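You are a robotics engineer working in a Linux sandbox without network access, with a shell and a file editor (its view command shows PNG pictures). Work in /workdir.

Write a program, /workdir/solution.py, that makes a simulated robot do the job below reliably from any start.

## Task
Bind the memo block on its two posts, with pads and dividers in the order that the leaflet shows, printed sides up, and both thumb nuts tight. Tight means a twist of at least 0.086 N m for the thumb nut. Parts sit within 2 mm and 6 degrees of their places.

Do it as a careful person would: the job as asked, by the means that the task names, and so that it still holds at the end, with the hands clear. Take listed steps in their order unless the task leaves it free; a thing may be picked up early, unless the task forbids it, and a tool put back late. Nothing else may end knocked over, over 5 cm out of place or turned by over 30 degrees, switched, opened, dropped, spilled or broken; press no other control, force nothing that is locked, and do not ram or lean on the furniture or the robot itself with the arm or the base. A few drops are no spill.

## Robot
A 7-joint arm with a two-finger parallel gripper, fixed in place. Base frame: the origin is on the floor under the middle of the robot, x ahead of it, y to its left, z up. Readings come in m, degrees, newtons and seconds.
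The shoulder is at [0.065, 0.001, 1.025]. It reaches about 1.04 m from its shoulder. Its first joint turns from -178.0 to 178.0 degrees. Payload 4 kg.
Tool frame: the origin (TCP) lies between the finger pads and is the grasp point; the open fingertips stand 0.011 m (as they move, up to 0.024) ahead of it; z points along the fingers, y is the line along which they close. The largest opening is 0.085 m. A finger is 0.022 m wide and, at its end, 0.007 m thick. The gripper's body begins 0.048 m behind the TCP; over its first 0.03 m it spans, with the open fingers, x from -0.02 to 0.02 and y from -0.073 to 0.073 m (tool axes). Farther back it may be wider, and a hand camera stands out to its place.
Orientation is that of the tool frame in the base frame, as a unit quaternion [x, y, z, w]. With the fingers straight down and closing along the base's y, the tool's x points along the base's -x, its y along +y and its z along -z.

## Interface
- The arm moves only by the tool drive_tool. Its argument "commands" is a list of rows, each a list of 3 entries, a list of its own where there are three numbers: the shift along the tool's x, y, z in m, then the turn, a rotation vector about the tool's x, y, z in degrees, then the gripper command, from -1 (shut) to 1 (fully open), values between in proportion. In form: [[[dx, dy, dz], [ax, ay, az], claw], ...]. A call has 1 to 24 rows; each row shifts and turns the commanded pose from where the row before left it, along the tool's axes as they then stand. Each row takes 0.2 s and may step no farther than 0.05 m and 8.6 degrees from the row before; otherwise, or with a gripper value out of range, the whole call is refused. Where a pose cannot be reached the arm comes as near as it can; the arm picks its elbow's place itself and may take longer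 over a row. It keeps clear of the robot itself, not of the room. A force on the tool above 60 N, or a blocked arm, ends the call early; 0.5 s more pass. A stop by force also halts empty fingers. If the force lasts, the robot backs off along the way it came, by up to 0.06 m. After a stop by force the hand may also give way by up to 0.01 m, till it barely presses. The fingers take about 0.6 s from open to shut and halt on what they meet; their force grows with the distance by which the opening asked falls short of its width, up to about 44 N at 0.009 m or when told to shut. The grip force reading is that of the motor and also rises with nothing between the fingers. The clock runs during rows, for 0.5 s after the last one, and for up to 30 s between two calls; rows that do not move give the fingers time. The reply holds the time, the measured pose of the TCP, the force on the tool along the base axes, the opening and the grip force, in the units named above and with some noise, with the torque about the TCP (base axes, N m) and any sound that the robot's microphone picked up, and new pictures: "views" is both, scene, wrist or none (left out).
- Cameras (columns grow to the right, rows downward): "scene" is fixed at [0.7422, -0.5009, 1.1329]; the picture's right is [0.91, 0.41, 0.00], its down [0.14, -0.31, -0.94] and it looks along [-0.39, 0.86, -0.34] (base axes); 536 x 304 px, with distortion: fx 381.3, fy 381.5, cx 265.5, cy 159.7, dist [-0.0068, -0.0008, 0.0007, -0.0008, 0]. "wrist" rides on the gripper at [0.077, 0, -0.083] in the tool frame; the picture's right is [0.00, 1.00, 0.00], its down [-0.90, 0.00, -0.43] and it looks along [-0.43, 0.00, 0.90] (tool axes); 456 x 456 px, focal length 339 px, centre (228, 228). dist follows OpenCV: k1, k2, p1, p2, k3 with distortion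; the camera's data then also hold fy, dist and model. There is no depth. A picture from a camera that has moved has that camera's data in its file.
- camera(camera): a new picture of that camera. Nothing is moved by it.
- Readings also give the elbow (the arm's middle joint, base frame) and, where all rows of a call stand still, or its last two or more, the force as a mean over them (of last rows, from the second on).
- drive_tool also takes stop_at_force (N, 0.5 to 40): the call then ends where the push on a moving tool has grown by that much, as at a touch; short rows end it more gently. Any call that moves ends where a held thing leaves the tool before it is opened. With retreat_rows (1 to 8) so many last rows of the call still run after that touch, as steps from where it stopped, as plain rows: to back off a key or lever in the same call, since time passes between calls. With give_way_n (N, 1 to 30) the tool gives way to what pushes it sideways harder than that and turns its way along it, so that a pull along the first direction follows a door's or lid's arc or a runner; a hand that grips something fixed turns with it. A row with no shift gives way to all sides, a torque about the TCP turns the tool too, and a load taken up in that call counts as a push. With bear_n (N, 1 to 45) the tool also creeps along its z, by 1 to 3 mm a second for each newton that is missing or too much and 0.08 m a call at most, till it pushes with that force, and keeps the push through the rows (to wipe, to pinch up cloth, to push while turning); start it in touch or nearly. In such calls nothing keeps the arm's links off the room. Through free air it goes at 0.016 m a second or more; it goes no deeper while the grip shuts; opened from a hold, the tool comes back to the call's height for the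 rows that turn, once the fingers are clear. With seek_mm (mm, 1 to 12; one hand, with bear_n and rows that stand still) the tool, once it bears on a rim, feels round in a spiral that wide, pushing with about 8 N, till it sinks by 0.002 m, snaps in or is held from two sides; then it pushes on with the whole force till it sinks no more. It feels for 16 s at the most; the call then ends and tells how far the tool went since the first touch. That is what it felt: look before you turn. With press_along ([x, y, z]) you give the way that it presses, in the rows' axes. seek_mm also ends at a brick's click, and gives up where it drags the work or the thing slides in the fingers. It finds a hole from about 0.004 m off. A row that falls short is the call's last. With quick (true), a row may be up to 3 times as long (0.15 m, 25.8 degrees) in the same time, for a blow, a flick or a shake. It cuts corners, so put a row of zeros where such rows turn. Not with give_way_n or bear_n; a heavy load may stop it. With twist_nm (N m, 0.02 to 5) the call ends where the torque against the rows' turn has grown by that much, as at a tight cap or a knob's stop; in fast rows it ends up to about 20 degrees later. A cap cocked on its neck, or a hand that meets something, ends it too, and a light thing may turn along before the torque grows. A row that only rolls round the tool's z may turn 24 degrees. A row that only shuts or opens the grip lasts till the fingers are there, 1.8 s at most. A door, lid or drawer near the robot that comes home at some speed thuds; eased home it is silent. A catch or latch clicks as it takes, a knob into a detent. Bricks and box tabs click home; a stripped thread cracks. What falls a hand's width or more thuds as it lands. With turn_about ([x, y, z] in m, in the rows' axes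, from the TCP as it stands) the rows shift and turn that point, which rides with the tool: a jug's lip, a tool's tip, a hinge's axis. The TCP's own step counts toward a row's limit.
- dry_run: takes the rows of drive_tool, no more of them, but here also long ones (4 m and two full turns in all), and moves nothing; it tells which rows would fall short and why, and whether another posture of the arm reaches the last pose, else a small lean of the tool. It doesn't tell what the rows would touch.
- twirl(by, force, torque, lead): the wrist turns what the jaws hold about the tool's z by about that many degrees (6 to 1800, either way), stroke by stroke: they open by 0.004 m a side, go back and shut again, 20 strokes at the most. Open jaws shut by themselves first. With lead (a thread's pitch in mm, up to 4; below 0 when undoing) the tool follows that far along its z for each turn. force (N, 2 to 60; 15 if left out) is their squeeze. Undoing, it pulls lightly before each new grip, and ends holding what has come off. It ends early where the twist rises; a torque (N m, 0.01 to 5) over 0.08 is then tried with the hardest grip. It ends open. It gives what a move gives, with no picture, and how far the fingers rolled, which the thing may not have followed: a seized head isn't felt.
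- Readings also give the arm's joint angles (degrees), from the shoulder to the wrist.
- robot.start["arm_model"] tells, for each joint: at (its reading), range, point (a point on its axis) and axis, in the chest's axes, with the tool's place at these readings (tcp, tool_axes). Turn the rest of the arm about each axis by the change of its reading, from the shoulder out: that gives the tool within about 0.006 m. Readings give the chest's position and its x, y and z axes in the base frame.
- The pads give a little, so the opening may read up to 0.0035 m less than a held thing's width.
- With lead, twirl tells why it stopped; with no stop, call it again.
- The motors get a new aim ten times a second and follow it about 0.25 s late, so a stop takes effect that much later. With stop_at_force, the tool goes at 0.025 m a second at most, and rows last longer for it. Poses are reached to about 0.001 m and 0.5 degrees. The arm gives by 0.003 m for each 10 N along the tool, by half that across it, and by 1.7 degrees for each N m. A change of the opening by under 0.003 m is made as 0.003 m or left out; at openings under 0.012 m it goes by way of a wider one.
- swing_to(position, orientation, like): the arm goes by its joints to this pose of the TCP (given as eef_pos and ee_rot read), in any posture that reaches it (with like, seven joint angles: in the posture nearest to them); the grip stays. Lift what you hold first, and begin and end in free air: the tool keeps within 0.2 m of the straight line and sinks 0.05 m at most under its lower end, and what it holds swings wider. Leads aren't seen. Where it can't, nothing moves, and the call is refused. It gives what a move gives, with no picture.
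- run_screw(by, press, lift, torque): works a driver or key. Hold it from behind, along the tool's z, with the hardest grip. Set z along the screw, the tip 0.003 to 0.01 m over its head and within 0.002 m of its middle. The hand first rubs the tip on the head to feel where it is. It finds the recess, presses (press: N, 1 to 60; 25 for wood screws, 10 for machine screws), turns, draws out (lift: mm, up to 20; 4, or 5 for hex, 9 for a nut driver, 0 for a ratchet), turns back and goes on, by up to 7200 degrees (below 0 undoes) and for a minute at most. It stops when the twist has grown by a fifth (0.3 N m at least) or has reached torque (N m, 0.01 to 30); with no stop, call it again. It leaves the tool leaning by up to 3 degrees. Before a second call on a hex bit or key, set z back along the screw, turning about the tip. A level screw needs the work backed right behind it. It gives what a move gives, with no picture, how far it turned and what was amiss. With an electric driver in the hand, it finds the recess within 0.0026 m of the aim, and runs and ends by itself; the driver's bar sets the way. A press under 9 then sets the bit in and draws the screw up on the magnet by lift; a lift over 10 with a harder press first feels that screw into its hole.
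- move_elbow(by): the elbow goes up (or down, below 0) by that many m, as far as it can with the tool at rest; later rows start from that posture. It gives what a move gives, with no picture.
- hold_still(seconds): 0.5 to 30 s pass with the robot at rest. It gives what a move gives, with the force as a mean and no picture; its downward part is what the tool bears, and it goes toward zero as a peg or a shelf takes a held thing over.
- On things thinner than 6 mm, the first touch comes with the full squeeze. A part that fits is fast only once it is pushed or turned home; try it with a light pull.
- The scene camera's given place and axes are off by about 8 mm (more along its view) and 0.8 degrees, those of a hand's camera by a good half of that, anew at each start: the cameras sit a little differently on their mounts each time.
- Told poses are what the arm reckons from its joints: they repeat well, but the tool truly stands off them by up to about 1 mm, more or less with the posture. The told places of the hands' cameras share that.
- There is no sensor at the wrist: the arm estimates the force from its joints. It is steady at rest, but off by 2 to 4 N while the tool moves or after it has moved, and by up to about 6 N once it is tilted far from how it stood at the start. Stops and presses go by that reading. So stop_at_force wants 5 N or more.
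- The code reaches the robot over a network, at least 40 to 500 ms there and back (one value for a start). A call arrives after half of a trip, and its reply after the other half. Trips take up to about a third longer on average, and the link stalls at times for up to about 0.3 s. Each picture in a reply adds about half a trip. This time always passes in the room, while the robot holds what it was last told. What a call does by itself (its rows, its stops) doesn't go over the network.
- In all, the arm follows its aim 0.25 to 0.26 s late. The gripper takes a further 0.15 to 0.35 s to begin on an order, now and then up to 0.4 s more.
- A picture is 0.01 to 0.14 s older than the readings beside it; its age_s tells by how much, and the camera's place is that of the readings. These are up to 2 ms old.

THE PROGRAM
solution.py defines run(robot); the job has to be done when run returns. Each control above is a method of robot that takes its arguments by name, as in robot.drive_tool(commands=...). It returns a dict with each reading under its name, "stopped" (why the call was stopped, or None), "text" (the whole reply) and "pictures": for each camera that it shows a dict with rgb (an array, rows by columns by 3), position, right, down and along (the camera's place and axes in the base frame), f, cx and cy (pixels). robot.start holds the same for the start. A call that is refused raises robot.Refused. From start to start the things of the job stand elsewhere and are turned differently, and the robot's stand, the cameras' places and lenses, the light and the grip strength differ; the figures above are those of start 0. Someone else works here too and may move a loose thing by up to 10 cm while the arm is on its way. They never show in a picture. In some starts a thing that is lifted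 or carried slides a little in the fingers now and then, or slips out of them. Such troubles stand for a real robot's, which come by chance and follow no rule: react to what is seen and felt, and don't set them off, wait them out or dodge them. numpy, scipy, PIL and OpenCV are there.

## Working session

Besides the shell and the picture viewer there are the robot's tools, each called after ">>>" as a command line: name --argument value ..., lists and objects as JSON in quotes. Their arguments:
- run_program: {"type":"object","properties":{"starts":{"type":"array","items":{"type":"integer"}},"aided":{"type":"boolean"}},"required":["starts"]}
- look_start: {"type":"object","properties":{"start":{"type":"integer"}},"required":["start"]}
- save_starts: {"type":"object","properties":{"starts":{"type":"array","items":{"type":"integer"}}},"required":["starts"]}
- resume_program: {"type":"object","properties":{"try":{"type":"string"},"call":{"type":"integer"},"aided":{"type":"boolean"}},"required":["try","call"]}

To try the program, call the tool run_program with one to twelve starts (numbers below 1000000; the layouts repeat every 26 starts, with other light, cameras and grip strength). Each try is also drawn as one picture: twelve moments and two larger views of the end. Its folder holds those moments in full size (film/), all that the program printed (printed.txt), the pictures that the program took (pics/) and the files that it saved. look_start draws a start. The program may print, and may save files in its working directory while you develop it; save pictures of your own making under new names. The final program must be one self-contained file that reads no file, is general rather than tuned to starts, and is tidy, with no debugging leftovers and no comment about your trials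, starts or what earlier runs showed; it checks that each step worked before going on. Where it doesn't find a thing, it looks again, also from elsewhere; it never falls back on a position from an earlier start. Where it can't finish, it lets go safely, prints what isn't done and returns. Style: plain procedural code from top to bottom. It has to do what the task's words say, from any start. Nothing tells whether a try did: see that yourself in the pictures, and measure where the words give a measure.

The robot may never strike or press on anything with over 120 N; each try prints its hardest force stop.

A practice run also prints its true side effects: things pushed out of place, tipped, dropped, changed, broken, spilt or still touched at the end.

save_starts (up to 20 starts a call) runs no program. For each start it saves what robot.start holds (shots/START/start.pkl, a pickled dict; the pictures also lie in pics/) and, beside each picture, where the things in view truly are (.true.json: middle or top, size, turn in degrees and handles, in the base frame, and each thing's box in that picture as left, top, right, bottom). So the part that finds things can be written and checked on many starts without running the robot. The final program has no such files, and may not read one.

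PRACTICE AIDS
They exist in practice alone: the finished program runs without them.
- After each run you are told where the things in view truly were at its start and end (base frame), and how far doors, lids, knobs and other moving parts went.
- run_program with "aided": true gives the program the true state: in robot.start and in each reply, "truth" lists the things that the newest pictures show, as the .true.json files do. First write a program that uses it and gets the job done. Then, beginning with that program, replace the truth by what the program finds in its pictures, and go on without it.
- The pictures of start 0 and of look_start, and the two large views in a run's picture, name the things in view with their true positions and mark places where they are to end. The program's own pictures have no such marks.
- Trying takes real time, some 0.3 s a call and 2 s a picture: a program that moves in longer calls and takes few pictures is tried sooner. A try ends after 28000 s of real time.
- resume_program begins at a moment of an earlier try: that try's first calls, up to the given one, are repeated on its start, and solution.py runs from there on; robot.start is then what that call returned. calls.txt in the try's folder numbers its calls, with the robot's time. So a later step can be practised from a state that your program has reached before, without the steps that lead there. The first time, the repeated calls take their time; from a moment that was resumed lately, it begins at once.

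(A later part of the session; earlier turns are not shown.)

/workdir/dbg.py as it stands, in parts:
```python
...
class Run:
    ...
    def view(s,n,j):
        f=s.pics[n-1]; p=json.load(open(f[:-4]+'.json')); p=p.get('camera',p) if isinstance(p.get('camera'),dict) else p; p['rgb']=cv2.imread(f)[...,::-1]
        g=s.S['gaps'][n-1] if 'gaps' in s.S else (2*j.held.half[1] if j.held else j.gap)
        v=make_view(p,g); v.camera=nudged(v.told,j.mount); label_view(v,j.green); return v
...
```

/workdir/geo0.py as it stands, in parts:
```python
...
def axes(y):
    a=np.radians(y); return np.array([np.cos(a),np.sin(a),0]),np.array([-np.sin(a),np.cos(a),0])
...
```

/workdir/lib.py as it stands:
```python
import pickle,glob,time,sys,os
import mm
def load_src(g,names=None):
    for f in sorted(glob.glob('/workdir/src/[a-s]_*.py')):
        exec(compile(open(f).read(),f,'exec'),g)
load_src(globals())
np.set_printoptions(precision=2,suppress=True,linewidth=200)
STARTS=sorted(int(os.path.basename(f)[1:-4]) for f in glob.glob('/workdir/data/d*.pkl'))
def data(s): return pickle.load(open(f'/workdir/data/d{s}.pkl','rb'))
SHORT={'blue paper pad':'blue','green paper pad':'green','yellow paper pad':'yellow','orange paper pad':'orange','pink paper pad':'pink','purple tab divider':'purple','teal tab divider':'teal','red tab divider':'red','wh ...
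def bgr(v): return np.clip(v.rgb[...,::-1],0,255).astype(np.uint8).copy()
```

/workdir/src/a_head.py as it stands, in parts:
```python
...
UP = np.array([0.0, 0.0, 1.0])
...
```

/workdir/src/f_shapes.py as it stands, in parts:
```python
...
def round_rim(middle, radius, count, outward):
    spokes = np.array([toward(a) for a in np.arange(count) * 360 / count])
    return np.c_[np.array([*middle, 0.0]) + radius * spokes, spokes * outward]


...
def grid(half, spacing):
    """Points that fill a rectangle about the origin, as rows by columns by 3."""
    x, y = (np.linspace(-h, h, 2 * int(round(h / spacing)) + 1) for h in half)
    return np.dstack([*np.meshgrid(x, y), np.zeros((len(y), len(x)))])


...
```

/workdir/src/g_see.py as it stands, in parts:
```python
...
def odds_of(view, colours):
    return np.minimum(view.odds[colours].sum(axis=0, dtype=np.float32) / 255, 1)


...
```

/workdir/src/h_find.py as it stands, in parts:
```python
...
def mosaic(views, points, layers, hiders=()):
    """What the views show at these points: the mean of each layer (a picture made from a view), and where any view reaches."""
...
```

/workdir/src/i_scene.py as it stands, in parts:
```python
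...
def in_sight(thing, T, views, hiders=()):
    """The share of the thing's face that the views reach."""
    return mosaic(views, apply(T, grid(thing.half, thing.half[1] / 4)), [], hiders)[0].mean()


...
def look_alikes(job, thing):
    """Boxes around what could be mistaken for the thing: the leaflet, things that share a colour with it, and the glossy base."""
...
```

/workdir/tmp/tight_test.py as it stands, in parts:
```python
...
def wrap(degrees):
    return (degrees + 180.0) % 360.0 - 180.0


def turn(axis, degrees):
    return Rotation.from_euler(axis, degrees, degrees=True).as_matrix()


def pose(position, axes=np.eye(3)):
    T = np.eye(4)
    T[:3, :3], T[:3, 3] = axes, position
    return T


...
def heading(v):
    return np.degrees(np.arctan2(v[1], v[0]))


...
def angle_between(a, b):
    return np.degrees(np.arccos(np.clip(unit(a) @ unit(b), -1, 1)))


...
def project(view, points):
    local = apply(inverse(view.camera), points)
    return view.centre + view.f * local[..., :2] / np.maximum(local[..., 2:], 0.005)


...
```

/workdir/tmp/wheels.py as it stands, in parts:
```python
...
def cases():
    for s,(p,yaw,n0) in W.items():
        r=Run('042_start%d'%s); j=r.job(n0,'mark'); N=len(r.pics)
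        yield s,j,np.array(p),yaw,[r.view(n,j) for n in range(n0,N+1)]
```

```bash
cd /workdir; cat src/k_steps.py
```

```text
# ---------------------------------------------------------------- looking around

def look(job):
    """A picture from the hand camera, once the arm has come to rest."""
    drive(job, [job.aim], views='wrist')
    view = job.view = make_view(job.reading['pictures']['wrist'], job.reading['finger_gap'])
    view.camera = nudged(view.told, job.mount)
    job.bias, job.tool = job.bias + (view.tool - job.tool)[:3, 3], view.tool
    if job.green is not None:
        label_view(view, job.green)
    return view


def look_at(job, point, distance=0.21):
    goal = viewpoint(job, point, distance)
    if goal is not None:
        travel(job, goal)
    return look(job)


def high_pose(direction, lean, radius=0.46, height=0.48):
    axes = fingers_down(direction, lean)
    return pose(SHOULDER * [1, 1, 0] + radius * toward(direction) + (TABLE_Z + height) * UP - axes @ CAMERA_AT, axes)


def survey(job, directions=(-40, -20, 0, 20, 40), **placing):
    """Pictures of the whole table from high above it."""
    if bearing(job.aim[:3, 3]) > job.bearing:
        directions = directions[::-1]
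    views = []
    for direction in directions:
        goal = high_pose(job.bearing + direction, **{'lean': 40, **placing})
        (move if job.aim[2, 3] > TABLE_Z + 0.3 else travel)(job, goal)
        views.append(look(job))
    return views


def touch_base(job):
    """The height of the base's top, by a touch with the fingertips, or None if it isn't where it should be."""
    axes, corner = fingers_down(bearing(job.base.pose[:3, 3]) + 30, 14), np.array([-0.011, 0, tip_ahead(0.01)])
    on_top = pose(apply(job.base.pose, (0, -0.012, 0)) - axes @ corner, axes)
    travel(job, shifted(on_top, 0.06 * UP), gap=0.012)
    move(job, shifted(on_top, 0.015 * UP))
    touched = feel(job, -0.023 * UP, 5.0) > 2 * MM
    level = apply(job.tool, corner)[2]
    move(job, shifted(on_top, 0.06 * UP))
    return level if touched and abs(level - TABLE_Z - BASE_HEIGHT) < 0.006 else None


def calibrate_at_base(job, earlier, pairs):
    """Finds the camera's mount and the table's height exactly, from three views of the base and a touch on its top."""
    middle, views = job.base.pose[:3, 3], []
    for yaw in (-110, 0, 110):
        travel(job, pose(middle + 0.11 * UP, fingers_down(bearing(middle) + yaw)))
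        views.append(look(job))
    found = [job.base.pose for view in views if find_base(job, [view])]
    level = touch_base(job) if len(found) == 3 and np.ptp(found, axis=0).max() < 0.05 else None
    if level is None:
        return False
    top = grid(job.base.half, 0.018).reshape(-1, 3)
    pixels = [project(view, apply(fit(job.base, T, [view], (), UNCALIBRATED)[0], top)) for T, view in zip(found, views)]
    level_pairs = [Record(a=views[i], b=views[i - 1], at_a=pixels[i], at_b=pixels[i - 1]) for i in range(3)]
    job.table_z, job.mount = level - BASE_HEIGHT, fit_mount(earlier + views, pairs, level_pairs, level)
    return find_base(job, views)


def take_stock(job):
    """Finds the leaflet, the boards, the base and the loose things, and reads the order. Tells whether that has worked."""
    move(job, shifted(job.aim, max(TABLE_Z + 0.33 - job.aim[2, 3], 0) * UP), gap=FULL_GAP)
    swing(job, high_pose(job.bearing + np.copysign(40, bearing(job.aim[:3, 3]) - job.bearing), 40))
    views = survey(job)
    move(job, high_pose(job.bearing, 64, radius=0.42))
    views.append(look(job))
    swing(job, high_pose(job.bearing, 20))
    job.green, pairs = table_colour(views[:5]), shared_spots(views)
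    job.mount = fit_mount(views, pairs)
    for view in views:
        label_view(view, job.green)
    if not find_leaflet(job, views, pairs):
        return False
    map_table(job, views[:5])
    if not (find_base(job, views[:5]) and calibrate_at_base(job, views, pairs)):
        return False
    find_leaflet(job, views, pairs)
    map_table(job, views[:5])
    refresh(job, views[:5])
    job.order = read_order(job, views[5]) + ['cover', 'strip']
    return True


def look_for(job, thing):
    """Looks for a thing that has gone from its place: near there, on the memo block, and then all over the table."""
    if thing.last_seen is not None:
        refresh(job, [look_at(job, np.array([*thing.last_seen[:2], job.table_z]), 0.33)])
    if thing.pose is None:
        view = look_at(job, job.base.pose[:3, 3], 0.26)
        for height in np.linspace(stack_height(job), POST_TOP, 3) + thing.thick:
            if thing.pose is None:
                thing.pose = job.base.pose @ pose((0, 0, height))
                refresh(job, [view])
    if thing.pose is None:
        refresh(job, survey(job))
    if thing.pose is None:
        refresh(job, survey(job, (-52, -30, -10, 10, 30, 52), lean=30, radius=0.53, height=0.44))
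    return thing.pose is not None


def held_box(job, view):
    """Boxes around what the hand holds."""
    if job.held is None:
        return []
    (x, y), tab, T = job.held.half + 1.5 * MM, job.held.tab, view.tool @ job.grip
    boxes = [corners_of((-x, -y, -job.held.thick), (x, y, 0))]
    if tab is not None:
        boxes.append(corners_of((tab - 0.014, -y - 0.008, -job.held.thick), (tab + 0.014, -y, 0)))
    return [apply(T, box) for box in boxes]


def look_for_base(job):
    """Looks for the base, which isn't where it was, from higher up and on both sides of what the hand holds."""
    for distance, aside in ((0.3, 0.11), (0.3, -0.11), (0.42, 0.18), (0.42, -0.18)):
        goal = viewpoint(job, job.base.pose[:3, 3], distance, aside)
        if goal is not None and travel(job, goal):
            view = look(job)
            if find_base(job, [view], held_box(job, view)):
                return True
    return False


# ---------------------------------------------------------------- picking up and setting down

def refit_held(job, view, fresh=False):
    """Fits the held thing in the fingers. Tells how far it has shifted there, or None if it isn't seen."""
    thing, expected = job.held, view.tool @ job.grip
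    slack = SAGGING if thing.name == 'nut' else IN_FINGERS if job.grasp.square else slack_for(thing, FREE)
    ends = [(-POST_X, 0, 0), (POST_X, 0, 0)] if len(thing.holes) else [(0, 0, 0)]
    start = right_way_round(thing, expected, [view], None) if fresh and thing.name != 'strip' else expected
    before = fit(thing, start, [view], None, FIXED, 0)[1]
    T, share = max((fit(thing, start, [view], None, slack, miss) for miss in (0.002, 0.005, 0.012)), key=lambda entry: entry[1])
    if max(share, before) < (0.75 if thing.name == 'nut' and fresh and not thing.failed else 0.5):
        return None
    if fresh or share > before + 0.04:
        job.grip = inverse(view.tool) @ T
    job.dbg = before, share
    return np.linalg.norm(apply(view.tool @ job.grip, ends) - apply(start, ends), axis=1).max()


def let_go(job):
    """Opens the fingers, lifts the hand clear, and counts what it held as loose again."""
    thing, place = job.held, job.tool @ job.grip
    kept = holding(job)
    set_gap(job, max(2 * thing.half[1], job.reading['finger_gap']) + OPEN_BY)
    job.held, thing.pose, thing.last_seen = None, place if kept else None, place[:3, 3]
    job.loose = sorted([*job.loose, thing], key=lambda other: (other.name == 'nut', other.name == 'strip'))
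    move(job, shifted(job.aim, 0.012 * UP), shifted(job.aim, max(0.035, job.base.pose[2, 3] + 0.035 - job.aim[2, 3]) * UP), step=0.015)


def set_down(job):
    """Lays the held thing on a free place."""
    goal = parking_pose(job, job.held) if holding(job) else None
    if goal is not None and travel(job, shifted(goal, 0.025 * UP)) and holding(job):
        refit_held(job, look(job))
        room = least_room(job, slabs_of(job), [job.aim], load_points(job))
        feel(job, -(room - 1.5 * MM) * UP)
    elif holding(job):
        feel(job, -least_room(job, slabs_of(job), [job.aim], load_points(job)) * UP)
    let_go(job)


def turn_over(job):
    """Stands the held sheet on its end, tilts it past upright and lets it sink onto its other face."""
    goal = toppling_pose(job, job.held)
    if goal is None or not (travel(job, shifted(goal, 0.02 * UP)) and holding(job)):
        return set_down(job)
    feel(job, -0.02 * UP)
    set_gap(job, 2 * job.held.half[1] + 2 * OPEN_BY)
    turn_face(job.held)
    let_go(job)


def stand_up(job):
    """Tips the held nut from its cap onto its side, and from its side onto its hub. For each quarter turn the fingers
    take it from the ground leaning back, and put it down leaning forward."""
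    nut, place = job.held, tipping_place(job)
    if place is None or not (travel(job, shifted(place @ inverse(job.grip), 0.02 * UP)) and holding(job)):
        return set_down(job)
    feel(job, -0.019 * UP)
    rocking = [tips_over(place, yaw_of(job.aim), lean) for lean in np.linspace(*NUT_TIPPING, 5)]
    for _ in range(1 if nut.on_side else 2):
        set_gap(job, 2 * nut.half[1] + OPEN_BY)
        move(job, *(shifted(T, 0.004 * UP) for T in rocking[::-1] if T[2, 0] < job.aim[2, 0] + 0.01))
        feel(job, (rocking[0] - job.tool)[:3, 3])
        set_gap(job, 2 * nut.half[1] - SQUEEZE_BY)
        move(job, *(shifted(T, 0.006 * UP) for T in rocking))
        feel(job, (rocking[-1] - job.tool)[:3, 3])
    job.grip, nut.on_side = inverse(job.tool) @ place, False
    let_go(job)


def slide_free(job, thing):
    """Slides a thing that can't be taken where it lies to where it can. Tells whether that was tried."""
    plan = plan_slide(job, thing)
    if plan is None or not travel(job, shifted(plan.start, 0.03 * UP), gap=0.012):
        return False
    move(job, shifted(plan.start, 0.01 * UP))
    feel(job, -(0.01 if plan.pushing else 0.014) * UP)
    if plan.pushing:
        feel(job, plan.shift, 12.0)
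    else:
        move(job, shifted(job.aim, plan.shift), step=0.005, bear_n=8.0, press_along=(-job.tool[2, :3]).tolist())
    job.aim, thing.pose, thing.failed = job.tool, shifted(thing.pose, 0.7 * plan.shift), []
    move(job, shifted(job.aim, 0.04 * UP))
    return True


def clear_away(job, thing, depth):
    """Moves a thing that is in the way to a free place. Tells whether it has been moved."""
    taken = depth < 3 and pick_up(job, thing, False, depth + 1)
    if taken:
        set_down(job)
    return taken


def uncover(job, thing, views, depth):
    """Tells whether anything lies on the thing, and if so moves one such thing away."""
    on_top = lying_on(job, thing, views)
    if on_top:
        clear_away(job, on_top[0], depth)
    return bool(on_top)


def unearth(job, thing):
    """Looks for a lost thing. While it isn't seen, the sheets are moved aside, first those nearest to where it last showed."""
    if look_for(job, thing):
        return True
    sheets = [other for other in job.loose if other.pose is not None and other.name not in ('nut', 'strip')]
    for other in sorted(sheets, key=lambda other: 0 if thing.last_seen is None else np.linalg.norm(other.last_seen - thing.last_seen)):
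        thing.last_seen = other.last_seen
        for _ in range(3):
            if thing.pose is not None or other.pose is None or clear_away(job, other, 0):
                break
        refresh(job, [look_at(job, thing.last_seen, 0.3)])
        if thing.pose is not None:
            return True
    return look_for(job, thing)


def pick_up(job, thing, to_bind, depth=0):
    """One try at taking the thing; another thing may have to be moved out of its way instead."""
    before = thing.pose
    views = [look_at(job, before[:3, 3])]
    refresh(job, views)
    if thing.pose is None or np.linalg.norm(thing.pose[:3, 3] - before[:3, 3]) > 0.03:
        return False
    if uncover(job, thing, views, depth):
        return False
    check_face(thing, views[0])
    plan, before = best_grasp(job, thing, to_bind), thing.pose
    if plan is None or not plan.square:
        beside = [other for other in job.loose if other is not thing and other.pose is not None
                  and np.linalg.norm(other.pose[:3, 3] - before[:3, 3]) < 0.14 and plan_grasps(job, thing, [other])
                  and not any(top is thing for top in lying_on(job, other, views))]
        if beside and clear_away(job, beside[0], depth):
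            return False
    stuck = plan is None or len(thing.failed) > (2 if plan.square else 0)
    if stuck and slide_free(job, thing) or plan is None or not approach(job, thing, plan):
        return False

    views.append(look(job))
    refresh(job, views[1:])
    if thing.pose is None or np.linalg.norm(thing.pose[:2, 3] - before[:2, 3]) > 0.004:
        return False
    hidden = look_alikes(job, thing)
    T = fit(thing, thing.pose, views, hidden, FREE if thing.name == 'nut' else slack_for(thing, FREE), 0.003)[0]
    if thing.name == 'nut' and angle_between(T[:3, 2], UP) < 7:
        T = fit(thing, pose(T[:3, 3]), views, hidden, UPRIGHT, 0.003)[0]
    thing.pose = laid_flat(job, thing, T, views, hidden)
    if uncover(job, thing, views, depth):
        return False
    check_face(thing, views[1])
    plan = best_grasp(job, thing, to_bind)
    if plan is None:
        slide_free(job, thing)
    return plan is not None and grasp(job, thing, plan)


def approach(job, thing, plan):
    """Brings the open fingers to just above the grasp. One that the arm can't get to counts as failed."""
    there = travel(job, shifted(plan.tool, 0.03 * plan.up), gap=plan.width + OPEN_BY)
    thing.failed += [] if there else [plan]
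    return there


def grasp(job, thing, plan):
    """Takes the thing as planned and lifts it. Tells whether it is then seen in the fingers."""
    if not approach(job, thing, plan):
        return False
    settle_at(job, shifted(plan.tool, (plan.depth + 0.004) * plan.up))
    short = feel(job, (plan.tool - job.tool)[:3, 3] - min(len(thing.failed), 2) * 0.5 * MM * plan.up)
    job.held, job.grip, job.grasp = thing, inverse(job.tool) @ thing.pose, plan
    job.loose = [other for other in job.loose if other is not thing]
    if short < max(plan.depth - MM, 1.5 * MM):
        set_gap(job, 2 * thing.half[1] - SQUEEZE_BY)
        job.grip = inverse(job.tool) @ thing.pose
        if holding(job):
            lift = job.base.pose[2, 3] + POST_TOP + 0.015 - thing.pose[2, 3] if on_base(job, thing.pose) else 0.0
            move(job, shifted(job.aim, 0.008 * plan.up), shifted(job.aim, 0.008 * plan.up + max(lift, 0.024) * UP), step=0.008)
    if holding(job) and refit_held(job, look(job), fresh=True) is not None and holding(job):
        return True
    thing.failed.append(plan)
    set_down(job)
    return False


# ---------------------------------------------------------------- binding

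def hover_over_posts(job):
    """Brings the held thing to just above its posts, after a look at the base from beside it. Gives that pose, or None."""
    thing = job.held
    for _ in range(4):
        goal = placing_pose(job, thing, job.grip)
        beside = None if goal is None else sighting_pose(job, goal)
        if beside is None or not (travel(job, beside) and holding(job)):
            return None
        view = look(job)
        if refit_held(job, view) is None:
            return None
        if not refit_base(job, view, held_box(job, view)):
            if not (find_base(job, [view], held_box(job, view)) or look_for_base(job)):
                return None
            continue
        for _ in range(3):
            goal = placing_pose(job, thing, job.grip)
            if goal is None or not (move(job, shifted(goal, 0.004 * UP), goal, step=0.018) and holding(job)):
                return None
            slid = refit_held(job, look(job))
            if slid is None or not holding(job):
                return None
            if slid < 0.7 * MM:
                return placing_pose(job, thing, job.grip)
    return None


def is_seated(job, part):
    """Looks at a part that has been let go on the posts. Tells whether it is there, and whether it lies flat (None if glare hides that)."""
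    view = look_at(job, job.base.pose[:3, 3] + stack_height(job) * UP, 0.19)
    T, share = fit(job.base, job.base.pose, [view], [box_of(part, seat_of(job, part)), *stack_boxes(job)], LEVEL, 0.004)
    job.base.pose = T if share > 0.5 else job.base.pose
    seat, posts = seat_of(job, part), post_boxes(job)
    flat, flat_share = fit(part, seat, [view], posts, LEVEL, 0.004, with_bores=False)
    starts = [flat, shifted(seat, 0.006 * UP), seat @ pose((0, 0.001, 0.007), turn('x', 15))] * (part.name != 'strip')
    raised, share = max((fit(part, T, [view], posts, FREE, with_bores=False) for T in starts), key=lambda entry: entry[1], default=(seat, 0))
    lies_flat = True if flat_share > max(0.5, share - 0.15) else False if share > 0.7 else None
    part.pose = {True: flat, False: raised, None: seat}[lies_flat]
    off = np.linalg.norm((apply(part.pose, part.holes) - apply(seat, part.holes))[:, :2], axis=1).max()
    shows = face_share(part, part.pose, [view], part.colours + [LABELS.index('glare')], posts)
    part.off = flat_share, share, off, shows, angle_between(raised[:3, 2], UP), raised[2, 3] - seat[2, 3]
    return shows > 0.2 and off < 5 * MM, lies_flat


def press_down(job, part):
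    """Presses a part that hangs on the posts down onto the stack, with the shut fingers between the posts, nearer its higher end.
    Tells whether the fingers have come down to where it is to lie."""
    higher = np.sign(part.pose[2, 0] * (part.pose[:3, 0] @ job.base.pose[:3, 0]))
    spot = apply(job.base.pose, (0.015 * higher, POST_Y, stack_height(job) + part.thick))
    yaws = heading(job.base.pose[:3, 0]) + np.array([-90, 90])
    goal = pose(spot + tip_ahead(0) * UP, fingers_down(min(yaws, key=lambda yaw: abs(wrap(yaw - bearing(spot))))))
    above = shifted(goal, (POST_TOP - stack_height(job) + 0.012) * UP)
    if not travel(job, above, gap=0.012):
        return False
    short = feel(job, (goal - above)[:3, 3] - 0.003 * UP, 14.0)
    move(job, above, step=0.02)
    return short < 0.005


def thread_on(job):
    """Lowers the held part over both posts and lets it go. Tells whether it then lies on the stack."""
    part = job.held
    for _ in range(3):
        hover = hover_over_posts(job)
        if hover is None:
            break
        down = apply(hover, load_points(job))[:, 2].min() - (seat_of(job, part)[2, 3] - part.thick) - MM
        depth = min(HOVER + 0.0045, down)
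        sunk = ease_down(job, hover, apply(job.grip, part.holes), depth)
        slid = refit_held(job, look(job))
        if sunk > depth - 1.5 * MM and slid is not None and slid < 2 * MM:
            move(job, shifted(job.aim, -max(down - sunk, 0) * UP), step=0.005, stop_at_force=14.0)
            let_go(job)
            on_posts, lies_flat = is_seated(job, part)
            if on_posts and not lies_flat:
                felt_flat = press_down(job, part)
                on_posts, lies_flat = is_seated(job, part)
                return on_posts and (felt_flat if lies_flat is None else lies_flat)
            return on_posts
        move(job, shifted(hover, 0.01 * UP), step=0.01)
    set_down(job)
    return False


def twirl(job, **how):
    """Turns the nut between the fingers. Tells by how many turns, and whether its twist has stopped that."""
    note(job, job.robot.twirl(lead=np.copysign(THREAD_LEAD, how['by']), **how))
    job.gap = job.reading['finger_gap']
    return abs(job.reading['fingers rolled']) / 360, 'rose' in (job.reading['stopped'] or '')


def tighten(job):
    """Runs the nut down, and tries it with a harder squeeze till it gives no more. Tells whether it is all the way down and tight."""
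    turns, seated = 0.0, False
    while turns < FULL_TURNS + 2:
        stroke = dict(by=60, force=30) if seated or turns > FULL_TURNS else dict(by=1800, force=15)
        rolled, stopped = twirl(job, torque=NUT_TWIST, **stroke)
        if job.gap < 2 * job.held.half[1]:
            return False
        if seated and stopped and rolled < 0.04:
            return turns > FULL_TURNS - 2
        turns += max(rolled, 0.04)
        seated = stopped or seated and turns > FULL_TURNS - 0.4
    return seated


def take_off(job):
    """Undoes a nut that hasn't run down as it should, and lays it aside. Tells whether it is off the post."""
    width = 2 * job.held.half[1]
    for _ in range(4 * (job.gap > width)):
        twirl(job, by=-1800, force=15)
        if job.reading['stopped']:
            break
    if job.gap > width + 2 * MM and 'nothing' not in (job.reading['stopped'] or ''):
        return False
    job.gap = width + (-SQUEEZE_BY if holding(job) else OPEN_BY)
    move(job, shifted(job.aim, 0.04 * UP), step=0.01)
    set_down(job)
    return True


def start_nut(job):
    """Lowers the held nut onto the free post; if it rests on the post's tip, rubs it round in a small spiral.
    Gives the hover pose once the nut has sunk over the tip, or else None."""
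    hover = hover_over_posts(job)
    if hover is None:
        return None
    sunk, middle = ease_down(job, hover, job.grip[None, :3, 3], HOVER + 0.006), job.aim
    over_tip = min(sunk, HOVER) + 1.1 * MM
    for k in range(16):
        if sunk > over_tip:
            break
        drive(job, [shifted(middle, (0.7 + 0.1 * k) * MM * toward(50 * k))])
        sunk = hover[2, 3] - job.tool[2, 3]
    if over_tip < sunk < HOVER + 0.005:
        return hover
    move(job, shifted(hover, 0.01 * UP), step=0.01)
    return None


def screw_on(job):
    """Starts the held nut on the free post and turns it down tight. Tells whether it is on for good."""
    hover, post = start_nut(job), pose(seat_of(job, job.held)[:3, 3])
    if hover is None:
        set_down(job)
        return False
    follow(job, [post @ pose(np.zeros(3), turn('z', -8 * k)) @ inverse(post) @ job.aim for k in range(1, 13)])
    set_gap(job, 2 * job.held.half[1] + OPEN_BY)
    settle_at(job, pose((*post[:2, 3], job.tool[2, 3] - MM), hover[:3, :3]))
    if not tighten(job):
        if take_off(job):
            return False
        print('Not done for sure: a nut sits fast on its post, but has not run down as it should.')
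    job.held = None
    move(job, shifted(job.aim, 0.04 * UP), step=0.01)
    return True


def bind(job, thing):
    """Puts one part or nut on, with as many tries as it takes within reason."""
    for _ in range(20):
        if thing.pose is None and not unearth(job, thing):
            return False
        if not pick_up(job, thing, True):
            continue
        if thing.name == 'nut' and (thing.on_side or bore_contrast(job.view.tool @ job.grip, job.view) > 2.2):
            stand_up(job)
        elif not job.grasp.direct:
            set_down(job)
        elif thing.upside_down:
            turn_over(job)
        elif thing.name == 'nut':
            if screw_on(job):
                job.nuts_on.append(free_posts(job)[0])
                return True
        elif thread_on(job):
            job.loose = [other for other in job.loose if other is not thing]
            job.stack.append(thing)
            return True
    return False


def run(robot):
    parts, nuts = make_parts(), [make_nut(), make_nut()]
    job = Record(robot=robot, gap=FULL_GAP, bias=np.zeros(3), mount=np.zeros(6), green=None, table_z=TABLE_Z, held=None, stack=[], nuts_on=[],
                 loose=[*parts.values(), *nuts], bearing=table_bearing(robot.start['pictures']['scene']),
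                 leaflet=make_thing('leaflet', ['white', 'grey'], (0.42, 0.3, 0.001)),
                 base=make_thing('base', ['grey', 'white', 'cream'], (0.1391, 0.0734, BASE_HEIGHT)))
    note(job, robot.start)
    if not any(take_stock(job) for _ in range(3)):
        print('Not done: the leaflet or the base was not found.')
        return
    things = [parts[name] for name in job.order] + nuts
    for done, thing in enumerate(things):
        if not bind(job, thing):
            print('Not done:', ', '.join(rest.name for rest in things[done:]))
            break
    travel(job, high_pose(job.bearing, 20), gap=FULL_GAP)
```

```bash
cd /workdir; cat tmp/wheels.py; cat tmp/wheel_collect.py; cat dbg.py; cat src/z_debug.py; cat ed.py; ls runs | tail -30
```

```text
from dbg import *
W={136:((.53,.156,.751),46-90,13),142:((.468,.294,.751),-165-90,17),125:((.484,.263,.751),90,19),131:((.461,.296,.751),60-90,15),145:((.537,.157,.757),75,13)}
def cases():
    for s,(p,yaw,n0) in W.items():
        r=Run('042_start%d'%s); j=r.job(n0,'mark'); N=len(r.pics)
        yield s,j,np.array(p),yaw,[r.view(n,j) for n in range(n0,N+1)]

def _run(robot):
    parts, nuts = make_parts(), [make_nut(), make_nut()]
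    job = Record(robot=robot, gap=FULL_GAP, bias=np.zeros(3), mount=np.zeros(6), green=None, table_z=TABLE_Z, held=None, stack=[], nuts_on=[],
                 loose=[*parts.values(), *nuts], bearing=table_bearing(robot.start['pictures']['scene']),
                 leaflet=make_thing('leaflet', ['white', 'grey'], (0.42, 0.3, 0.001)),
                 base=make_thing('base', ['grey', 'white', 'cream'], (0.1391, 0.0734, BASE_HEIGHT)))
    note(job, robot.start); _J[0]=job
    take_stock(job)
    nut=nuts[0]
    if not any(pick_up(job,nut,True) for _ in range(3)): return
    nut.on_side=True; stand_up(job)
    p=nut.pose[:3,3].copy(); print('WHEEL',p,yaw_of(job.aim),'from view',_NV[0]+1)
    for d in (0.21,0.33): look_at(job,p,d); _SN_add(job)
    for dy in (0,45,90,-60):
        T=pose(p+0.045*UP,fingers_down(bearing(p)+dy))
        if travel(job,T,gap=0.032): look(job); _SN_add(job)
    survey(job); _SN_add(job)
def _SN_add(job): mark(job)
def mark(job): pass
_wrap('mark',snap=True)
from lib import *
import json,copy
class Run:
    def __init__(s,d):
        s.d=sorted(glob.glob(f'/workdir/runs/*{d}'))[-1]; s.S=pickle.load(open(s.d+'/snaps.pkl','rb')); s.pics=sorted(glob.glob(s.d+'/pics/*_wrist.png'),key=lambda f:int(os.path.basename(f).split('_')[0]))
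        s.pics=[p for p in s.pics if not os.path.basename(p).startswith('000')]
    def job(s,n,tag=''):
        c=[x for x in s.S['snaps'] if x[1]==n and x[0].startswith(tag)] or [x for x in s.S['snaps'] if x[1]<=n and x[0].startswith(tag)][-1:]
        j=Record(**copy.deepcopy(c[0][2]),**s.S['fixed']); h,w=j.on_table.shape
        j.points=np.dstack([*np.meshgrid(np.arange(w)*0.002,np.arange(h)*0.002),np.zeros((h,w))])+s.S['origin']
        if j.green is not None: j.view=s.view(max(n,1),j)
        return j
    def view(s,n,j):
        f=s.pics[n-1]; p=json.load(open(f[:-4]+'.json')); p=p.get('camera',p) if isinstance(p.get('camera'),dict) else p; p['rgb']=cv2.imread(f)[...,::-1]
        g=s.S['gaps'][n-1] if 'gaps' in s.S else (2*j.held.half[1] if j.held else j.gap)
        v=make_view(p,g); v.camera=nudged(v.told,j.mount); label_view(v,j.green); return v
def get(j,name): return [t for t in j.loose+j.stack+([j.held] if j.held else []) if t.name==name][0]
def dots(im,uv,c,k=1,r=5):
    for q in uv: cv2.circle(im,tuple(np.round(((q+.5)*k-.5)*8).astype(int).clip(-9999,99999).tolist()),r,c,-1,cv2.LINE_AA,3)
def overlay(v,things,hiders=(),k=1,matches=True):
    im=cv2.resize(bgr(v),None,fx=k,fy=k,interpolation=cv2.INTER_CUBIC); cl=clear_of(v,hiders)
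    if len(hiders): im[cv2.resize(cl,None,fx=k,fy=k)<0.5]//=2
    for p,T in things:
        if T is None: continue
        dots(im,project(v,apply(T,np.vstack([p.rim,p.bores])[:,:3])),(0,255,255),k,4)
        if matches:
            m=edge_matches(p,T,v,odds_of(v,p.colours),cl,3,True); uv=project(v,apply(T,m.points)); e=m.target-np.sum(uv*m.across,1)
            q=uv+m.across*e[:,None]; dots(im,q[abs(e)<1.2],(0,255,0),k,7); dots(im,q[abs(e)>=1.2],(0,0,255),k,7)
    return im
def scene(v,j,k=1): return overlay(v,[(t,t.pose) for t in j.loose],k=k,matches=False)


# ==== dev only
import pickle as _pk, copy as _cp, time as _tm, traceback as _tb
np.set_printoptions(precision=2,suppress=True,linewidth=220)
_LOG=[]; _J=[None]; _SN=[]; _NV=[0]; _DEPTH=[0]
def _p(*a):
    j=_J[0]; _LOG.append(('%5.0f v%-3d '%(j.reading['clock'],_NV[0]) if j is not None and hasattr(j,'reading') else '')+' '*_DEPTH[0]+' '.join(str(x) for x in a))
def _ps(T): return 'None' if T is None else '(%.1f %.1f %.1f y%.1f t%.1f)'%(*(T[:3,3]*1000),heading(T[:3,0]),angle_between(T[:3,2],UP*np.sign(T[2,2])))
def _fm(x):
    if isinstance(x,np.ndarray) and x.shape==(4,4): return _ps(x)
    if isinstance(x,Record) and hasattr(x,'name'): return x.name
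    if isinstance(x,Record) and hasattr(x,'cost'): return 'plan(%sspin%d lean%d shift%.0f depth%.1f cost%.1f roll%.0f %s)'%('' if x.square else 'skew%d/%d '%(x.skew,x.roll),x.spin,x.lean,x.shift*1000,x.depth*1000,x.cost,roll_of(x.tool),'direct' if getattr(x,'direct',0) else 'INDIRECT')
    if isinstance(x,Record): return ''
    if isinstance(x,(float,np.floating)): return '%.2fm'%(x*1000) if abs(x)<0.1 else '%.2f'%x
    if isinstance(x,list) and x and isinstance(x[0],np.ndarray): return ''
    if isinstance(x,(list,tuple)): return '['+' '.join(_fm(y) for y in x[:4])+']'
    if isinstance(x,np.ndarray): return ''
    return str(x)
def _snap(tag):
    j=_J[0]; _SN.append((tag,_NV[0],_cp.deepcopy({k:v for k,v in vars(j).items() if k not in('robot','view','reading','points','on_table','near_table')})))
def _wrap(name,pre=False,post=None,snap=False):
    f=globals()[name]
    def g(*a,**k):
        if a and isinstance(a[0],Record) and hasattr(a[0],'robot'): _J[0]=a[0]
        if snap: _snap(name+' '+' '.join(_fm(x) for x in a[1:2]))
        if pre: _p(name,*[_fm(x) for x in a[1:]]); _DEPTH[0]+=1
        try: r=f(*a,**k)
        finally: _DEPTH[0]-=pre
        e=post(r,*a) if post else ''
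        if e is not None: _p(name,*([] if pre else [_fm(x) for x in a[1:2]]),'->',_fm(r),e)
        return r
    globals()[name]=g
_GAPS=[]; _CLK=[]
def _look(r,*a): _NV[0]+=1; _GAPS.append(r.gap); _CLK.append(_J[0].reading['clock'])
def _st(j): return 'gap%.1f F%.0f'%(j.reading['finger_gap']*1000,j.reading['grip_force'])
_wrap('look',post=_look)
for _n in('take_stock','look_for','look_for_base','set_down','hover_over_posts','press_down','thread_on','screw_on','swing'): _wrap(_n,True,snap=True)
_wrap('pick_up',True,snap=True,post=lambda r,j,*a:_st(j))
_wrap('calibrate_at_base',post=lambda r,j,*a:'mount %s %s table %.1f base %s'%(j.mount[:3]*1000,np.degrees(j.mount[3:]),j.table_z*1000,_ps(j.base.pose)))
_wrap('best_grasp',snap=True,post=lambda r,j,t,*a:_ps(t.pose)+' sh%.2f'%getattr(t,'share',0))
_wrap('lying_on',post=lambda r,*a:'' if r else None)
_wrap('ease_down',post=lambda r,j,g,s,d:'of %.1f miss %s F%s'%(d*1000,((apply(g,s)-apply(j.tool,s))[:,:2]*1000).ravel(),j.reading['contact_force']))
_wrap('feel',post=lambda r,j,*a:('touch' if 'as much' in str(j.reading['stopped']) else '')+' z%.1f'%(j.tool[2,3]*1000))
_wrap('refit_held',snap=True,post=lambda r,j,*a:_ps(j.grip)+' '+_st(j)+' sh%.2f %.2f'%getattr(j,'dbg',(0,0)))
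_wrap('refit_base',snap=True,post=lambda r,j,*a:_ps(j.base.pose))
_wrap('slide_free',True,snap=True); _wrap('plan_slide',post=lambda r,*a:'' if r is None else _ps(r.start)+str(r.shift*1000)+str(r.pushing)); _wrap('turn_face'); _wrap('stand_up',True,snap=True); _wrap('tipping_place'); _wrap('bore_contrast',post=lambda r,*a:'%.2f'%r); _wrap('turn_over',True); _wrap('is_itself',post=lambda r,j,t,T,*a:None if r else _ps(T)); _wrap('tighten'); _wrap('start_nut',post=lambda r,j:'z%.1f'%(j.tool[2,3]*1000)); _wrap('locate_on_block',post=lambda r,j,t,v:'sh%.2f'%t.share); _wrap('take_off',True); _wrap('unearth',True)
_wrap('find_base',post=lambda r,j,*a:_ps(j.base.pose))
_wrap('is_seated',snap=True,post=lambda r,j,p:'flat%.2f free%.2f off%.1f shows%.2f tilt%.1f dz%.1f base %s'%(*(np.array(p.off)*(1,1,1000,1,1,1000)),_ps(j.base.pose)))
_wrap('route',post=lambda r,j,a,b:None if r is not None else 'NO ROUTE to '+_ps(b))
def _fol(r,j,path,*a):
    q=j.reading['joint angles']
    if not r and 'as much as was asked' not in str(j.reading['stopped']): _p('SHORT %s want %s at %s %s'%(str(j.reading['stopped'] or j.reading['text'].replace('\n','|'))[:150],_ps(path[-1]),_ps(j.tool),q))
    elif q[5]<5 or j.reading['elbow'][2]<0.97 or abs(q[4])>100 or abs(q[6])>170: _p('ODD',q,'bend %.0f roll %.0f'%(bend_of(j.tool),roll_of(j.tool)))
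_wrap('follow',post=_fol)
_wrap('parking_pose'); _wrap('toppling_pose'); _wrap('sighting_pose',post=lambda r,j,h:'' if r is None else str(((r-h)[:3,3]@j.base.pose[:3,:3]*1000).round()))
_wrap('read_order',post=lambda r,*a:'' if r!='blue purple green teal yellow red orange white pink'.split() else None)
_run=run
def run(robot):
    t0=_tm.process_time(); tw=robot.twirl
    class R:
        def __getattr__(s,n): return getattr(robot,n)
        def twirl(s,**k):
            r=tw(**k); _p('twirl',r['stopped'],'z%.1f'%(r['eef_pos'][2]*1000),r.get('fingers rolled'),r['contact_force'],r.get('sound','')); return r
    try: _run(R())
    except Exception: _p(_tb.format_exc()); print(_tb.format_exc()[-500:])
    j=_J[0]; open('log.txt','w').write('\n'.join(_LOG)+'\n')
    _pk.dump(dict(snaps=_SN,gaps=_GAPS,clocks=_CLK,fixed={k:getattr(j,k,None) for k in('on_table','near_table')},origin=j.points[0,0] if hasattr(j,'points') else None),open('snaps.pkl','wb'))
    print('stack',len(j.stack),'nuts',len(j.nuts_on),'views',_NV[0],'cpu',round(_tm.process_time()-t0))
def sub(f,a,b,n=1):
    s=open('/workdir/src/'+f).read(); assert s.count(a)>=1,(f,a); assert n!=1 or s.count(a)==1,(f,a,s.count(a)); open('/workdir/src/'+f,'w').write(s.replace(a,b))
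def fn(f,name,new):
    import re
    s=open('/workdir/src/'+f).read(); m=re.search(r'^def '+name+r'\(.*?(?=\n\n\n|\Z)',s,re.S|re.M); assert m,name
    tail=s[m.end():] or '\n'
    open('/workdir/src/'+f,'w').write(s[:m.start()]+new.strip('\n')+tail if new.strip() else s[:m.start()]+tail.lstrip('\n'))
036_start131
036_start132
036_start133
036_start134
036_start135
036_start136
036_start137
036_start138
037_start132
038_start132
039_start125
039_start131
039_start132
039_start133
039_start136
039_start139
039_start140
039_start141
039_start142
039_start143
039_start144
039_start145
040_start144
041_start133
042_start125
042_start131
042_start136
042_start140
042_start142
042_start145
```

```bash
cd /workdir; cat > tmp/wheelproto.py <<'P'
from dbg import *
def nut_patch(axes, sight):
    patch = np.zeros((81, 81), np.float32)
    for radius, ends in ((0.011, (0.005, -0.005)), (0.006, (0, -0.008))):
        solid = np.vstack([round_rim((0, 0), radius, 24, 1)[:, :3] + end * UP for end in ends]) @ axes.T
        flat = (solid - solid[:, 2:] * sight / sight[2])[:, :2]
        cv2.fillConvexPoly(patch, cv2.convexHull(np.round(flat / 0.0005 + 40).astype(np.int32)), 1)
    return patch
def match(nut, middle, axes, view, hiders):
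    points = grid((0.03,0.03),0.0005)+middle
    own, seen = mosaic([view], points, [lambda v: odds_of(v, nut.colours)], hiders)
    own = cv2.morphologyEx(own, cv2.MORPH_CLOSE, np.ones((9,9)))
    out=[]
    for A in axes:
        patch = nut_patch(A, middle-view.camera[:3,3])
        band = cv2.dilate(patch, np.ones((17,17)))-patch
        inside, beside = (cv2.filter2D(own,-1,k,borderType=cv2.BORDER_CONSTANT) for k in (patch,band))
        score = inside/(patch.sum()+beside)
        at = np.unravel_index(np.argmax(score), score.shape)
        out.append((float(score[at]), pose(points[at],A)))
    return max(out,key=lambda e:e[0]), own
WH=[turn('z',y)@turn('y',90) for y in range(0,360,10)]
P
python3 - <<'P'
from tmp.wheelproto import *
from tmp.wheels import cases
import time
for s,j,p,yaw,vs in cases():
    nut=[t for t in j.loose if t.name=='nut'][0]
    for k,v in enumerate(vs):
        uv=project(v,p)
        if not (20<uv[0]<436 and 20<uv[1]<436): continue
        t=time.time()
        (a,A),own=match(nut,p+[.003,.002,-.003],[np.eye(3)],v,()); (b,B),_=match(nut,p+[.003,.002,0],WH,v,())
        print(s,k,'tilt %2.0f d %.2f up %.2f wheel %.2f'%(angle_between(v.camera[:3,3]-p,UP),np.linalg.norm(v.camera[:3,3]-p),a,b),((B[:3,3]-p)*1000).round(1),'yawerr %.0f'%(wrap(2*(heading(B[:3,2])-yaw))/2),'%.2fs'%(time.time()-t))
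P
```

```text
136 0 tilt  2 d 0.22 up 0.67 wheel 0.85 [-1.5  1.5  0. ] yawerr 4 0.13s
136 1 tilt  2 d 0.34 up 0.65 wheel 0.83 [-2.   1.5  0. ] yawerr 4 0.13s
136 2 tilt 31 d 0.16 up 0.74 wheel 0.89 [-2.  2.  0.] yawerr -6 0.13s
136 3 tilt 30 d 0.16 up 0.65 wheel 0.87 [-1.   0.5  0. ] yawerr 4 0.13s
136 4 tilt 29 d 0.16 up 0.78 wheel 0.89 [-1.  1.  0.] yawerr 4 0.13s
136 5 tilt 31 d 0.16 up 0.85 wheel 0.90 [-1.5  2.   0. ] yawerr -6 0.13s
136 6 tilt 20 d 0.51 up 0.64 wheel 0.80 [-1.  1.  0.] yawerr 4 0.14s
136 7 tilt  4 d 0.48 up 0.64 wheel 0.81 [-1.5  1.   0. ] yawerr -6 0.14s
136 8 tilt 19 d 0.50 up 0.53 wheel 0.66 [0. 0. 0.] yawerr 4 0.12s
142 0 tilt  0 d 0.21 up 0.66 wheel 0.82 [ 0.  -2.5  0. ] yawerr 5 0.13s
142 1 tilt  1 d 0.33 up 0.65 wheel 0.79 [ 0.5 -2.5  0. ] yawerr 5 0.13s
142 2 tilt 30 d 0.15 up 0.74 wheel 0.89 [ 0.5 -3.5  0. ] yawerr -5 0.18s
142 3 tilt 30 d 0.15 up 0.83 wheel 0.90 [ 1. -3.  0.] yawerr 5 0.13s
142 4 tilt 30 d 0.15 up 0.77 wheel 0.84 [ 1. -3.  0.] yawerr 5 0.14s
142 5 tilt 29 d 0.15 up 0.78 wheel 0.90 [ 0.  -1.5  0. ] yawerr 5 0.14s
142 6 tilt 29 d 0.53 up 0.17 wheel 0.27 [4.5 7.  0. ] yawerr 85 0.13s
142 7 tilt 12 d 0.48 up 0.01 wheel 0.02 [17. 24.  0.] yawerr -5 0.12s
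142 8 tilt 11 d 0.48 up 0.01 wheel 0.01 [23. 12.  0.] yawerr 45 0.12s
142 9 tilt 28 d 0.53 up 0.53 wheel 0.69 [ 2. -1.  0.] yawerr -15 0.13s
125 0 tilt  0 d 0.21 up 0.66 wheel 0.84 [ 0.5 -1.   0. ] yawerr 0 0.13s
125 1 tilt  0 d 0.33 up 0.63 wheel 0.79 [ 0. -1.  0.] yawerr 0 0.13s
125 2 tilt 30 d 0.15 up 0.76 wheel 0.90 [ 0.5 -1.5  0. ] yawerr 0 0.13s
125 3 tilt 30 d 0.15 up 0.80 wheel 0.87 [ 0.5 -1.   0. ] yawerr 10 0.13s
125 4 tilt 30 d 0.15 up 0.77 wheel 0.89 [ 1. -1.  0.] yawerr 0 0.12s
125 5 tilt 29 d 0.15 up 0.71 wheel 0.87 [0. 0. 0.] yawerr 0 0.13s
125 6 tilt 26 d 0.51 up 0.46 wheel 0.70 [2.5 1.  0. ] yawerr -80 0.13s
125 7 tilt  8 d 0.47 up 0.11 wheel 0.16 [ 6. -6.  0.] yawerr 70 0.13s
125 8 tilt 14 d 0.48 up 0.01 wheel 0.02 [20. 22.  0.] yawerr -30 0.13s
131 0 tilt  2 d 0.21 up 0.67 wheel 0.85 [-0.5  0.5  0. ] yawerr 0 0.12s
131 1 tilt  1 d 0.34 up 0.67 wheel 0.80 [0.  0.5 0. ] yawerr 0 0.14s
131 2 tilt 31 d 0.16 up 0.75 wheel 0.90 [-0.5  0.   0. ] yawerr 0 0.13s
131 3 tilt 30 d 0.15 up 0.67 wheel 0.86 [ 1. -1.  0.] yawerr 0 0.14s
131 4 tilt 29 d 0.15 up 0.80 wheel 0.91 [ 1.5 -0.5  0. ] yawerr 0 0.13s
131 5 tilt 31 d 0.16 up 0.81 wheel 0.82 [-0.5  1.   0. ] yawerr 0 0.13s
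131 6 tilt 29 d 0.54 up 0.66 wheel 0.80 [0.5 0.5 0. ] yawerr 10 0.13s
131 7 tilt 12 d 0.48 up 0.02 wheel 0.02 [23.5 -3.   0. ] yawerr 70 0.13s
131 8 tilt 10 d 0.48 up 0.01 wheel 0.01 [ 33. -13.   0.] yawerr -90 0.14s
131 9 tilt 27 d 0.53 up 0.40 wheel 0.65 [3.5 1.5 0. ] yawerr 90 0.12s
145 0 tilt  1 d 0.20 up 0.69 wheel 0.83 [-1. -1.  0.] yawerr -5 0.14s
145 1 tilt  1 d 0.32 up 0.69 wheel 0.79 [-1.  -0.5  0. ] yawerr 5 0.13s
145 2 tilt 31 d 0.14 up 0.76 wheel 0.90 [-1.5 -2.   0. ] yawerr 5 0.14s
145 3 tilt 33 d 0.15 up 0.79 wheel 0.85 [-1. -2.  0.] yawerr 5 0.13s
145 4 tilt 33 d 0.15 up 0.78 wheel 0.87 [ 0. -3.  0.] yawerr -5 0.14s
145 5 tilt 31 d 0.14 up 0.63 wheel 0.81 [-1.5 -0.5  0. ] yawerr -5 0.13s
145 6 tilt 13 d 0.47 up 0.49 wheel 0.66 [4.5 1.  0. ] yawerr -55 0.13s
145 7 tilt 10 d 0.46 up 0.02 wheel 0.03 [ 22. -22.   0.] yawerr 15 0.13s
145 8 tilt 28 d 0.51 up 0.76 wheel 0.81 [ 1. -1.  0.] yawerr 5 0.15s
```

```bash
cd /workdir; cat > tmp/wheelfp.py <<'P'
from tmp.wheelproto import *
import sys
for d in sorted(glob.glob('runs/039_*')+glob.glob('runs/036_*')+glob.glob('runs/035_*')):
    try: r=Run(os.path.basename(d))
    except Exception as e: continue
    seen=set(); out=[]
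    for tag,n,st in r.S['snaps']:
        if tag.startswith('best_grasp nut') and n not in seen and st['held'] is None:
            seen.add(n); j=r.job(n,'best_grasp nut'); v=j.view
            for nut in [t for t in j.loose if t.name=='nut' and t.pose is not None]:
                nut.on_side=False
                p=nut.pose[:3,3]-0.005*UP; uv=project(v,p)
                if in_sight(nut,nut.pose,[v],look_alikes(j,nut))<0.98: continue
                h=look_alikes(j,nut)
                (a,A),own=match(nut,p,[np.eye(3)],v,h); (b,B),_=match(nut,p,WH,v,h)
                out.append('v%d t%.0f %.2f/%.2f%s'%(n,angle_between(v.camera[:3,3]-p,UP),a,b,'!!' if b>a else ''))
    print(d[5:],' '.join(out))
P
timeout 550 python3 -m tmp.wheelfp
```

```text
035_start110 
035_start115 v102 t2 0.89/0.69 v103 t31 0.87/0.83 v107 t2 0.85/0.69 v108 t29 0.89/0.86 v111 t2 0.75/0.64 v112 t30 0.85/0.88!!
035_start117 v114 t1 0.86/0.68 v115 t28 0.89/0.84 v119 t1 0.82/0.66 v120 t28 0.89/0.83
035_start119 v101 t1 0.92/0.70 v101 t15 0.89/0.80 v103 t2 0.93/0.71 v103 t14 0.89/0.79 v104 t29 0.90/0.84 v104 t20 0.83/0.83 v107 t29 0.89/0.85 v107 t1 0.80/0.66 v108 t30 0.89/0.87 v112 t1 0.88/0.69 v113 t30 0.89/0.87 v116 t1 0.91/0.70 v117 t29 0.89/0.85
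035_start120 v117 t2 0.91/0.69 v118 t31 0.90/0.86 v122 t2 0.87/0.69 v123 t31 0.90/0.86
035_start121 v117 t1 0.94/0.70 v118 t29 0.89/0.85 v122 t2 0.88/0.68 v123 t30 0.90/0.82
035_start122 v98 t1 0.90/0.69 v98 t20 0.76/0.82!! v99 t30 0.87/0.88!! v103 t3 0.88/0.72 v104 t28 0.77/0.90!! v107 t1 0.87/0.69 v108 t30 0.89/0.86
035_start124 v114 t1 0.89/0.70 v115 t30 0.89/0.81 v119 t1 0.87/0.68 v120 t30 0.90/0.87
035_start125 
035_start126 v107 t1 0.88/0.69 v108 t29 0.90/0.84 v112 t1 0.90/0.69 v113 t30 0.88/0.88
035_start127 v97 t1 0.89/0.69 v98 t29 0.91/0.84 v102 t2 0.92/0.71 v104 t2 0.89/0.72 v106 t2 0.90/0.71 v108 t2 0.89/0.71 v110 t2 0.90/0.70 v112 t2 0.90/0.71 v114 t2 0.89/0.71 v116 t2 0.90/0.71 v118 t2 0.89/0.70 v120 t2 0.89/0.71 v122 t2 0.90/0.71 v124 t2 0.90/0.71 v126 t2 0.89/0.71 v128 t2 0.89/0.72 v130 t2 0.89/0.71 v131 t29 0.90/0.84
035_start128 v118 t11 0.88/0.78 v119 t30 0.91/0.83 v123 t1 0.81/0.67 v124 t30 0.90/0.88
036_start110 v106 t1 0.84/0.67 v107 t30 0.90/0.84 v111 t1 0.84/0.68 v112 t29 0.88/0.86
036_start117 v99 t1 0.85/0.68 v100 t28 0.90/0.84 v103 t0 0.92/0.70 v104 t27 0.89/0.84 v108 t1 0.84/0.67 v109 t28 0.90/0.84
036_start125 v105 t0 0.85/0.68 v106 t29 0.90/0.84
036_start130 v96 t0 0.89/0.70 v97 t28 0.90/0.83 v101 t0 0.88/0.68 v102 t28 0.90/0.84
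036_start131 
036_start132 
036_start133 v96 t1 0.92/0.70 v97 t29 0.91/0.85 v102 t22 0.90/0.82 v102 t2 0.92/0.70 v103 t29 0.90/0.83 v106 t22 0.89/0.82 v106 t1 0.93/0.70 v107 t29 0.89/0.85
036_start134 v96 t1 0.90/0.69 v96 t29 0.90/0.84 v97 t29 0.90/0.86 v101 t1 0.89/0.69 v102 t29 0.90/0.83
036_start135 v96 t2 0.90/0.70 v97 t31 0.88/0.87 v101 t2 0.75/0.64 v102 t31 0.87/0.88!!
036_start136 
036_start137 v110 t2 0.87/0.70 v111 t30 0.91/0.84 v115 t2 0.83/0.68 v116 t31 0.86/0.89!!
036_start138 v109 t0 0.94/0.71 v110 t29 0.90/0.85 v114 t11 0.91/0.76 v115 t1 0.91/0.70 v118 t0 0.69/0.61 v119 t29 0.87/0.87
039_start125 v105 t0 0.86/0.68 v107 t1 0.89/0.69 v108 t27 0.91/0.82 v111 t1 0.90/0.69 v112 t27 0.88/0.84 v115 t1 0.89/0.69 v116 t29 0.86/0.86 v120 t0 0.85/0.67 v121 t28 0.88/0.86
039_start131 v97 t1 0.86/0.69 v98 t30 0.91/0.84 v102 t1 0.86/0.69 v103 t30 0.88/0.88!! v106 t1 0.92/0.70 v107 t29 0.90/0.85
039_start132 v140 t2 0.89/0.69 v141 t30 0.90/0.85 v145 t2 0.91/0.71 v146 t31 0.90/0.86
039_start133 v94 t1 0.92/0.71 v95 t29 0.91/0.84 v99 t1 0.87/0.69 v100 t30 0.91/0.84 v102 t1 0.92/0.70 v103 t29 0.89/0.83 v108 t1 0.91/0.69 v109 t29 0.89/0.87
039_start136 v120 t1 0.89/0.69 v121 t30 0.88/0.83 v125 t2 0.93/0.71 v126 t30 0.86/0.88!!
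039_start139 v97 t1 0.92/0.70 v98 t30 0.89/0.88 v102 t0 0.89/0.69 v103 t31 0.91/0.84
039_start140 v97 t2 0.89/0.70 v97 t18 0.91/0.79 v98 t31 0.90/0.84 v102 t2 0.91/0.70 v103 t31 0.91/0.86
039_start141 v121 t2 0.87/0.69 v122 t31 0.89/0.86 v126 t3 0.94/0.72 v127 t30 0.88/0.88!! v130 t2 0.93/0.71 v131 t31 0.87/0.87
039_start142 v106 t0 0.88/0.68 v106 t17 0.77/0.80!! v107 t29 0.91/0.82 v107 t39 0.62/0.71!! v111 t2 0.87/0.70 v112 t27 0.78/0.90!! v115 t1 0.88/0.68 v116 t28 0.89/0.84
039_start143 v103 t1 0.88/0.68 v104 t30 0.88/0.85 v108 t2 0.83/0.66 v111 t2 0.90/0.70 v112 t30 0.89/0.84 v115 t2 0.91/0.70 v116 t29 0.88/0.84
039_start144 
039_start145 v92 t1 0.92/0.70 v92 t16 0.90/0.80 v93 t30 0.91/0.85 v93 t20 0.84/0.84 v97 t1 0.91/0.70 v98 t31 0.89/0.87
```

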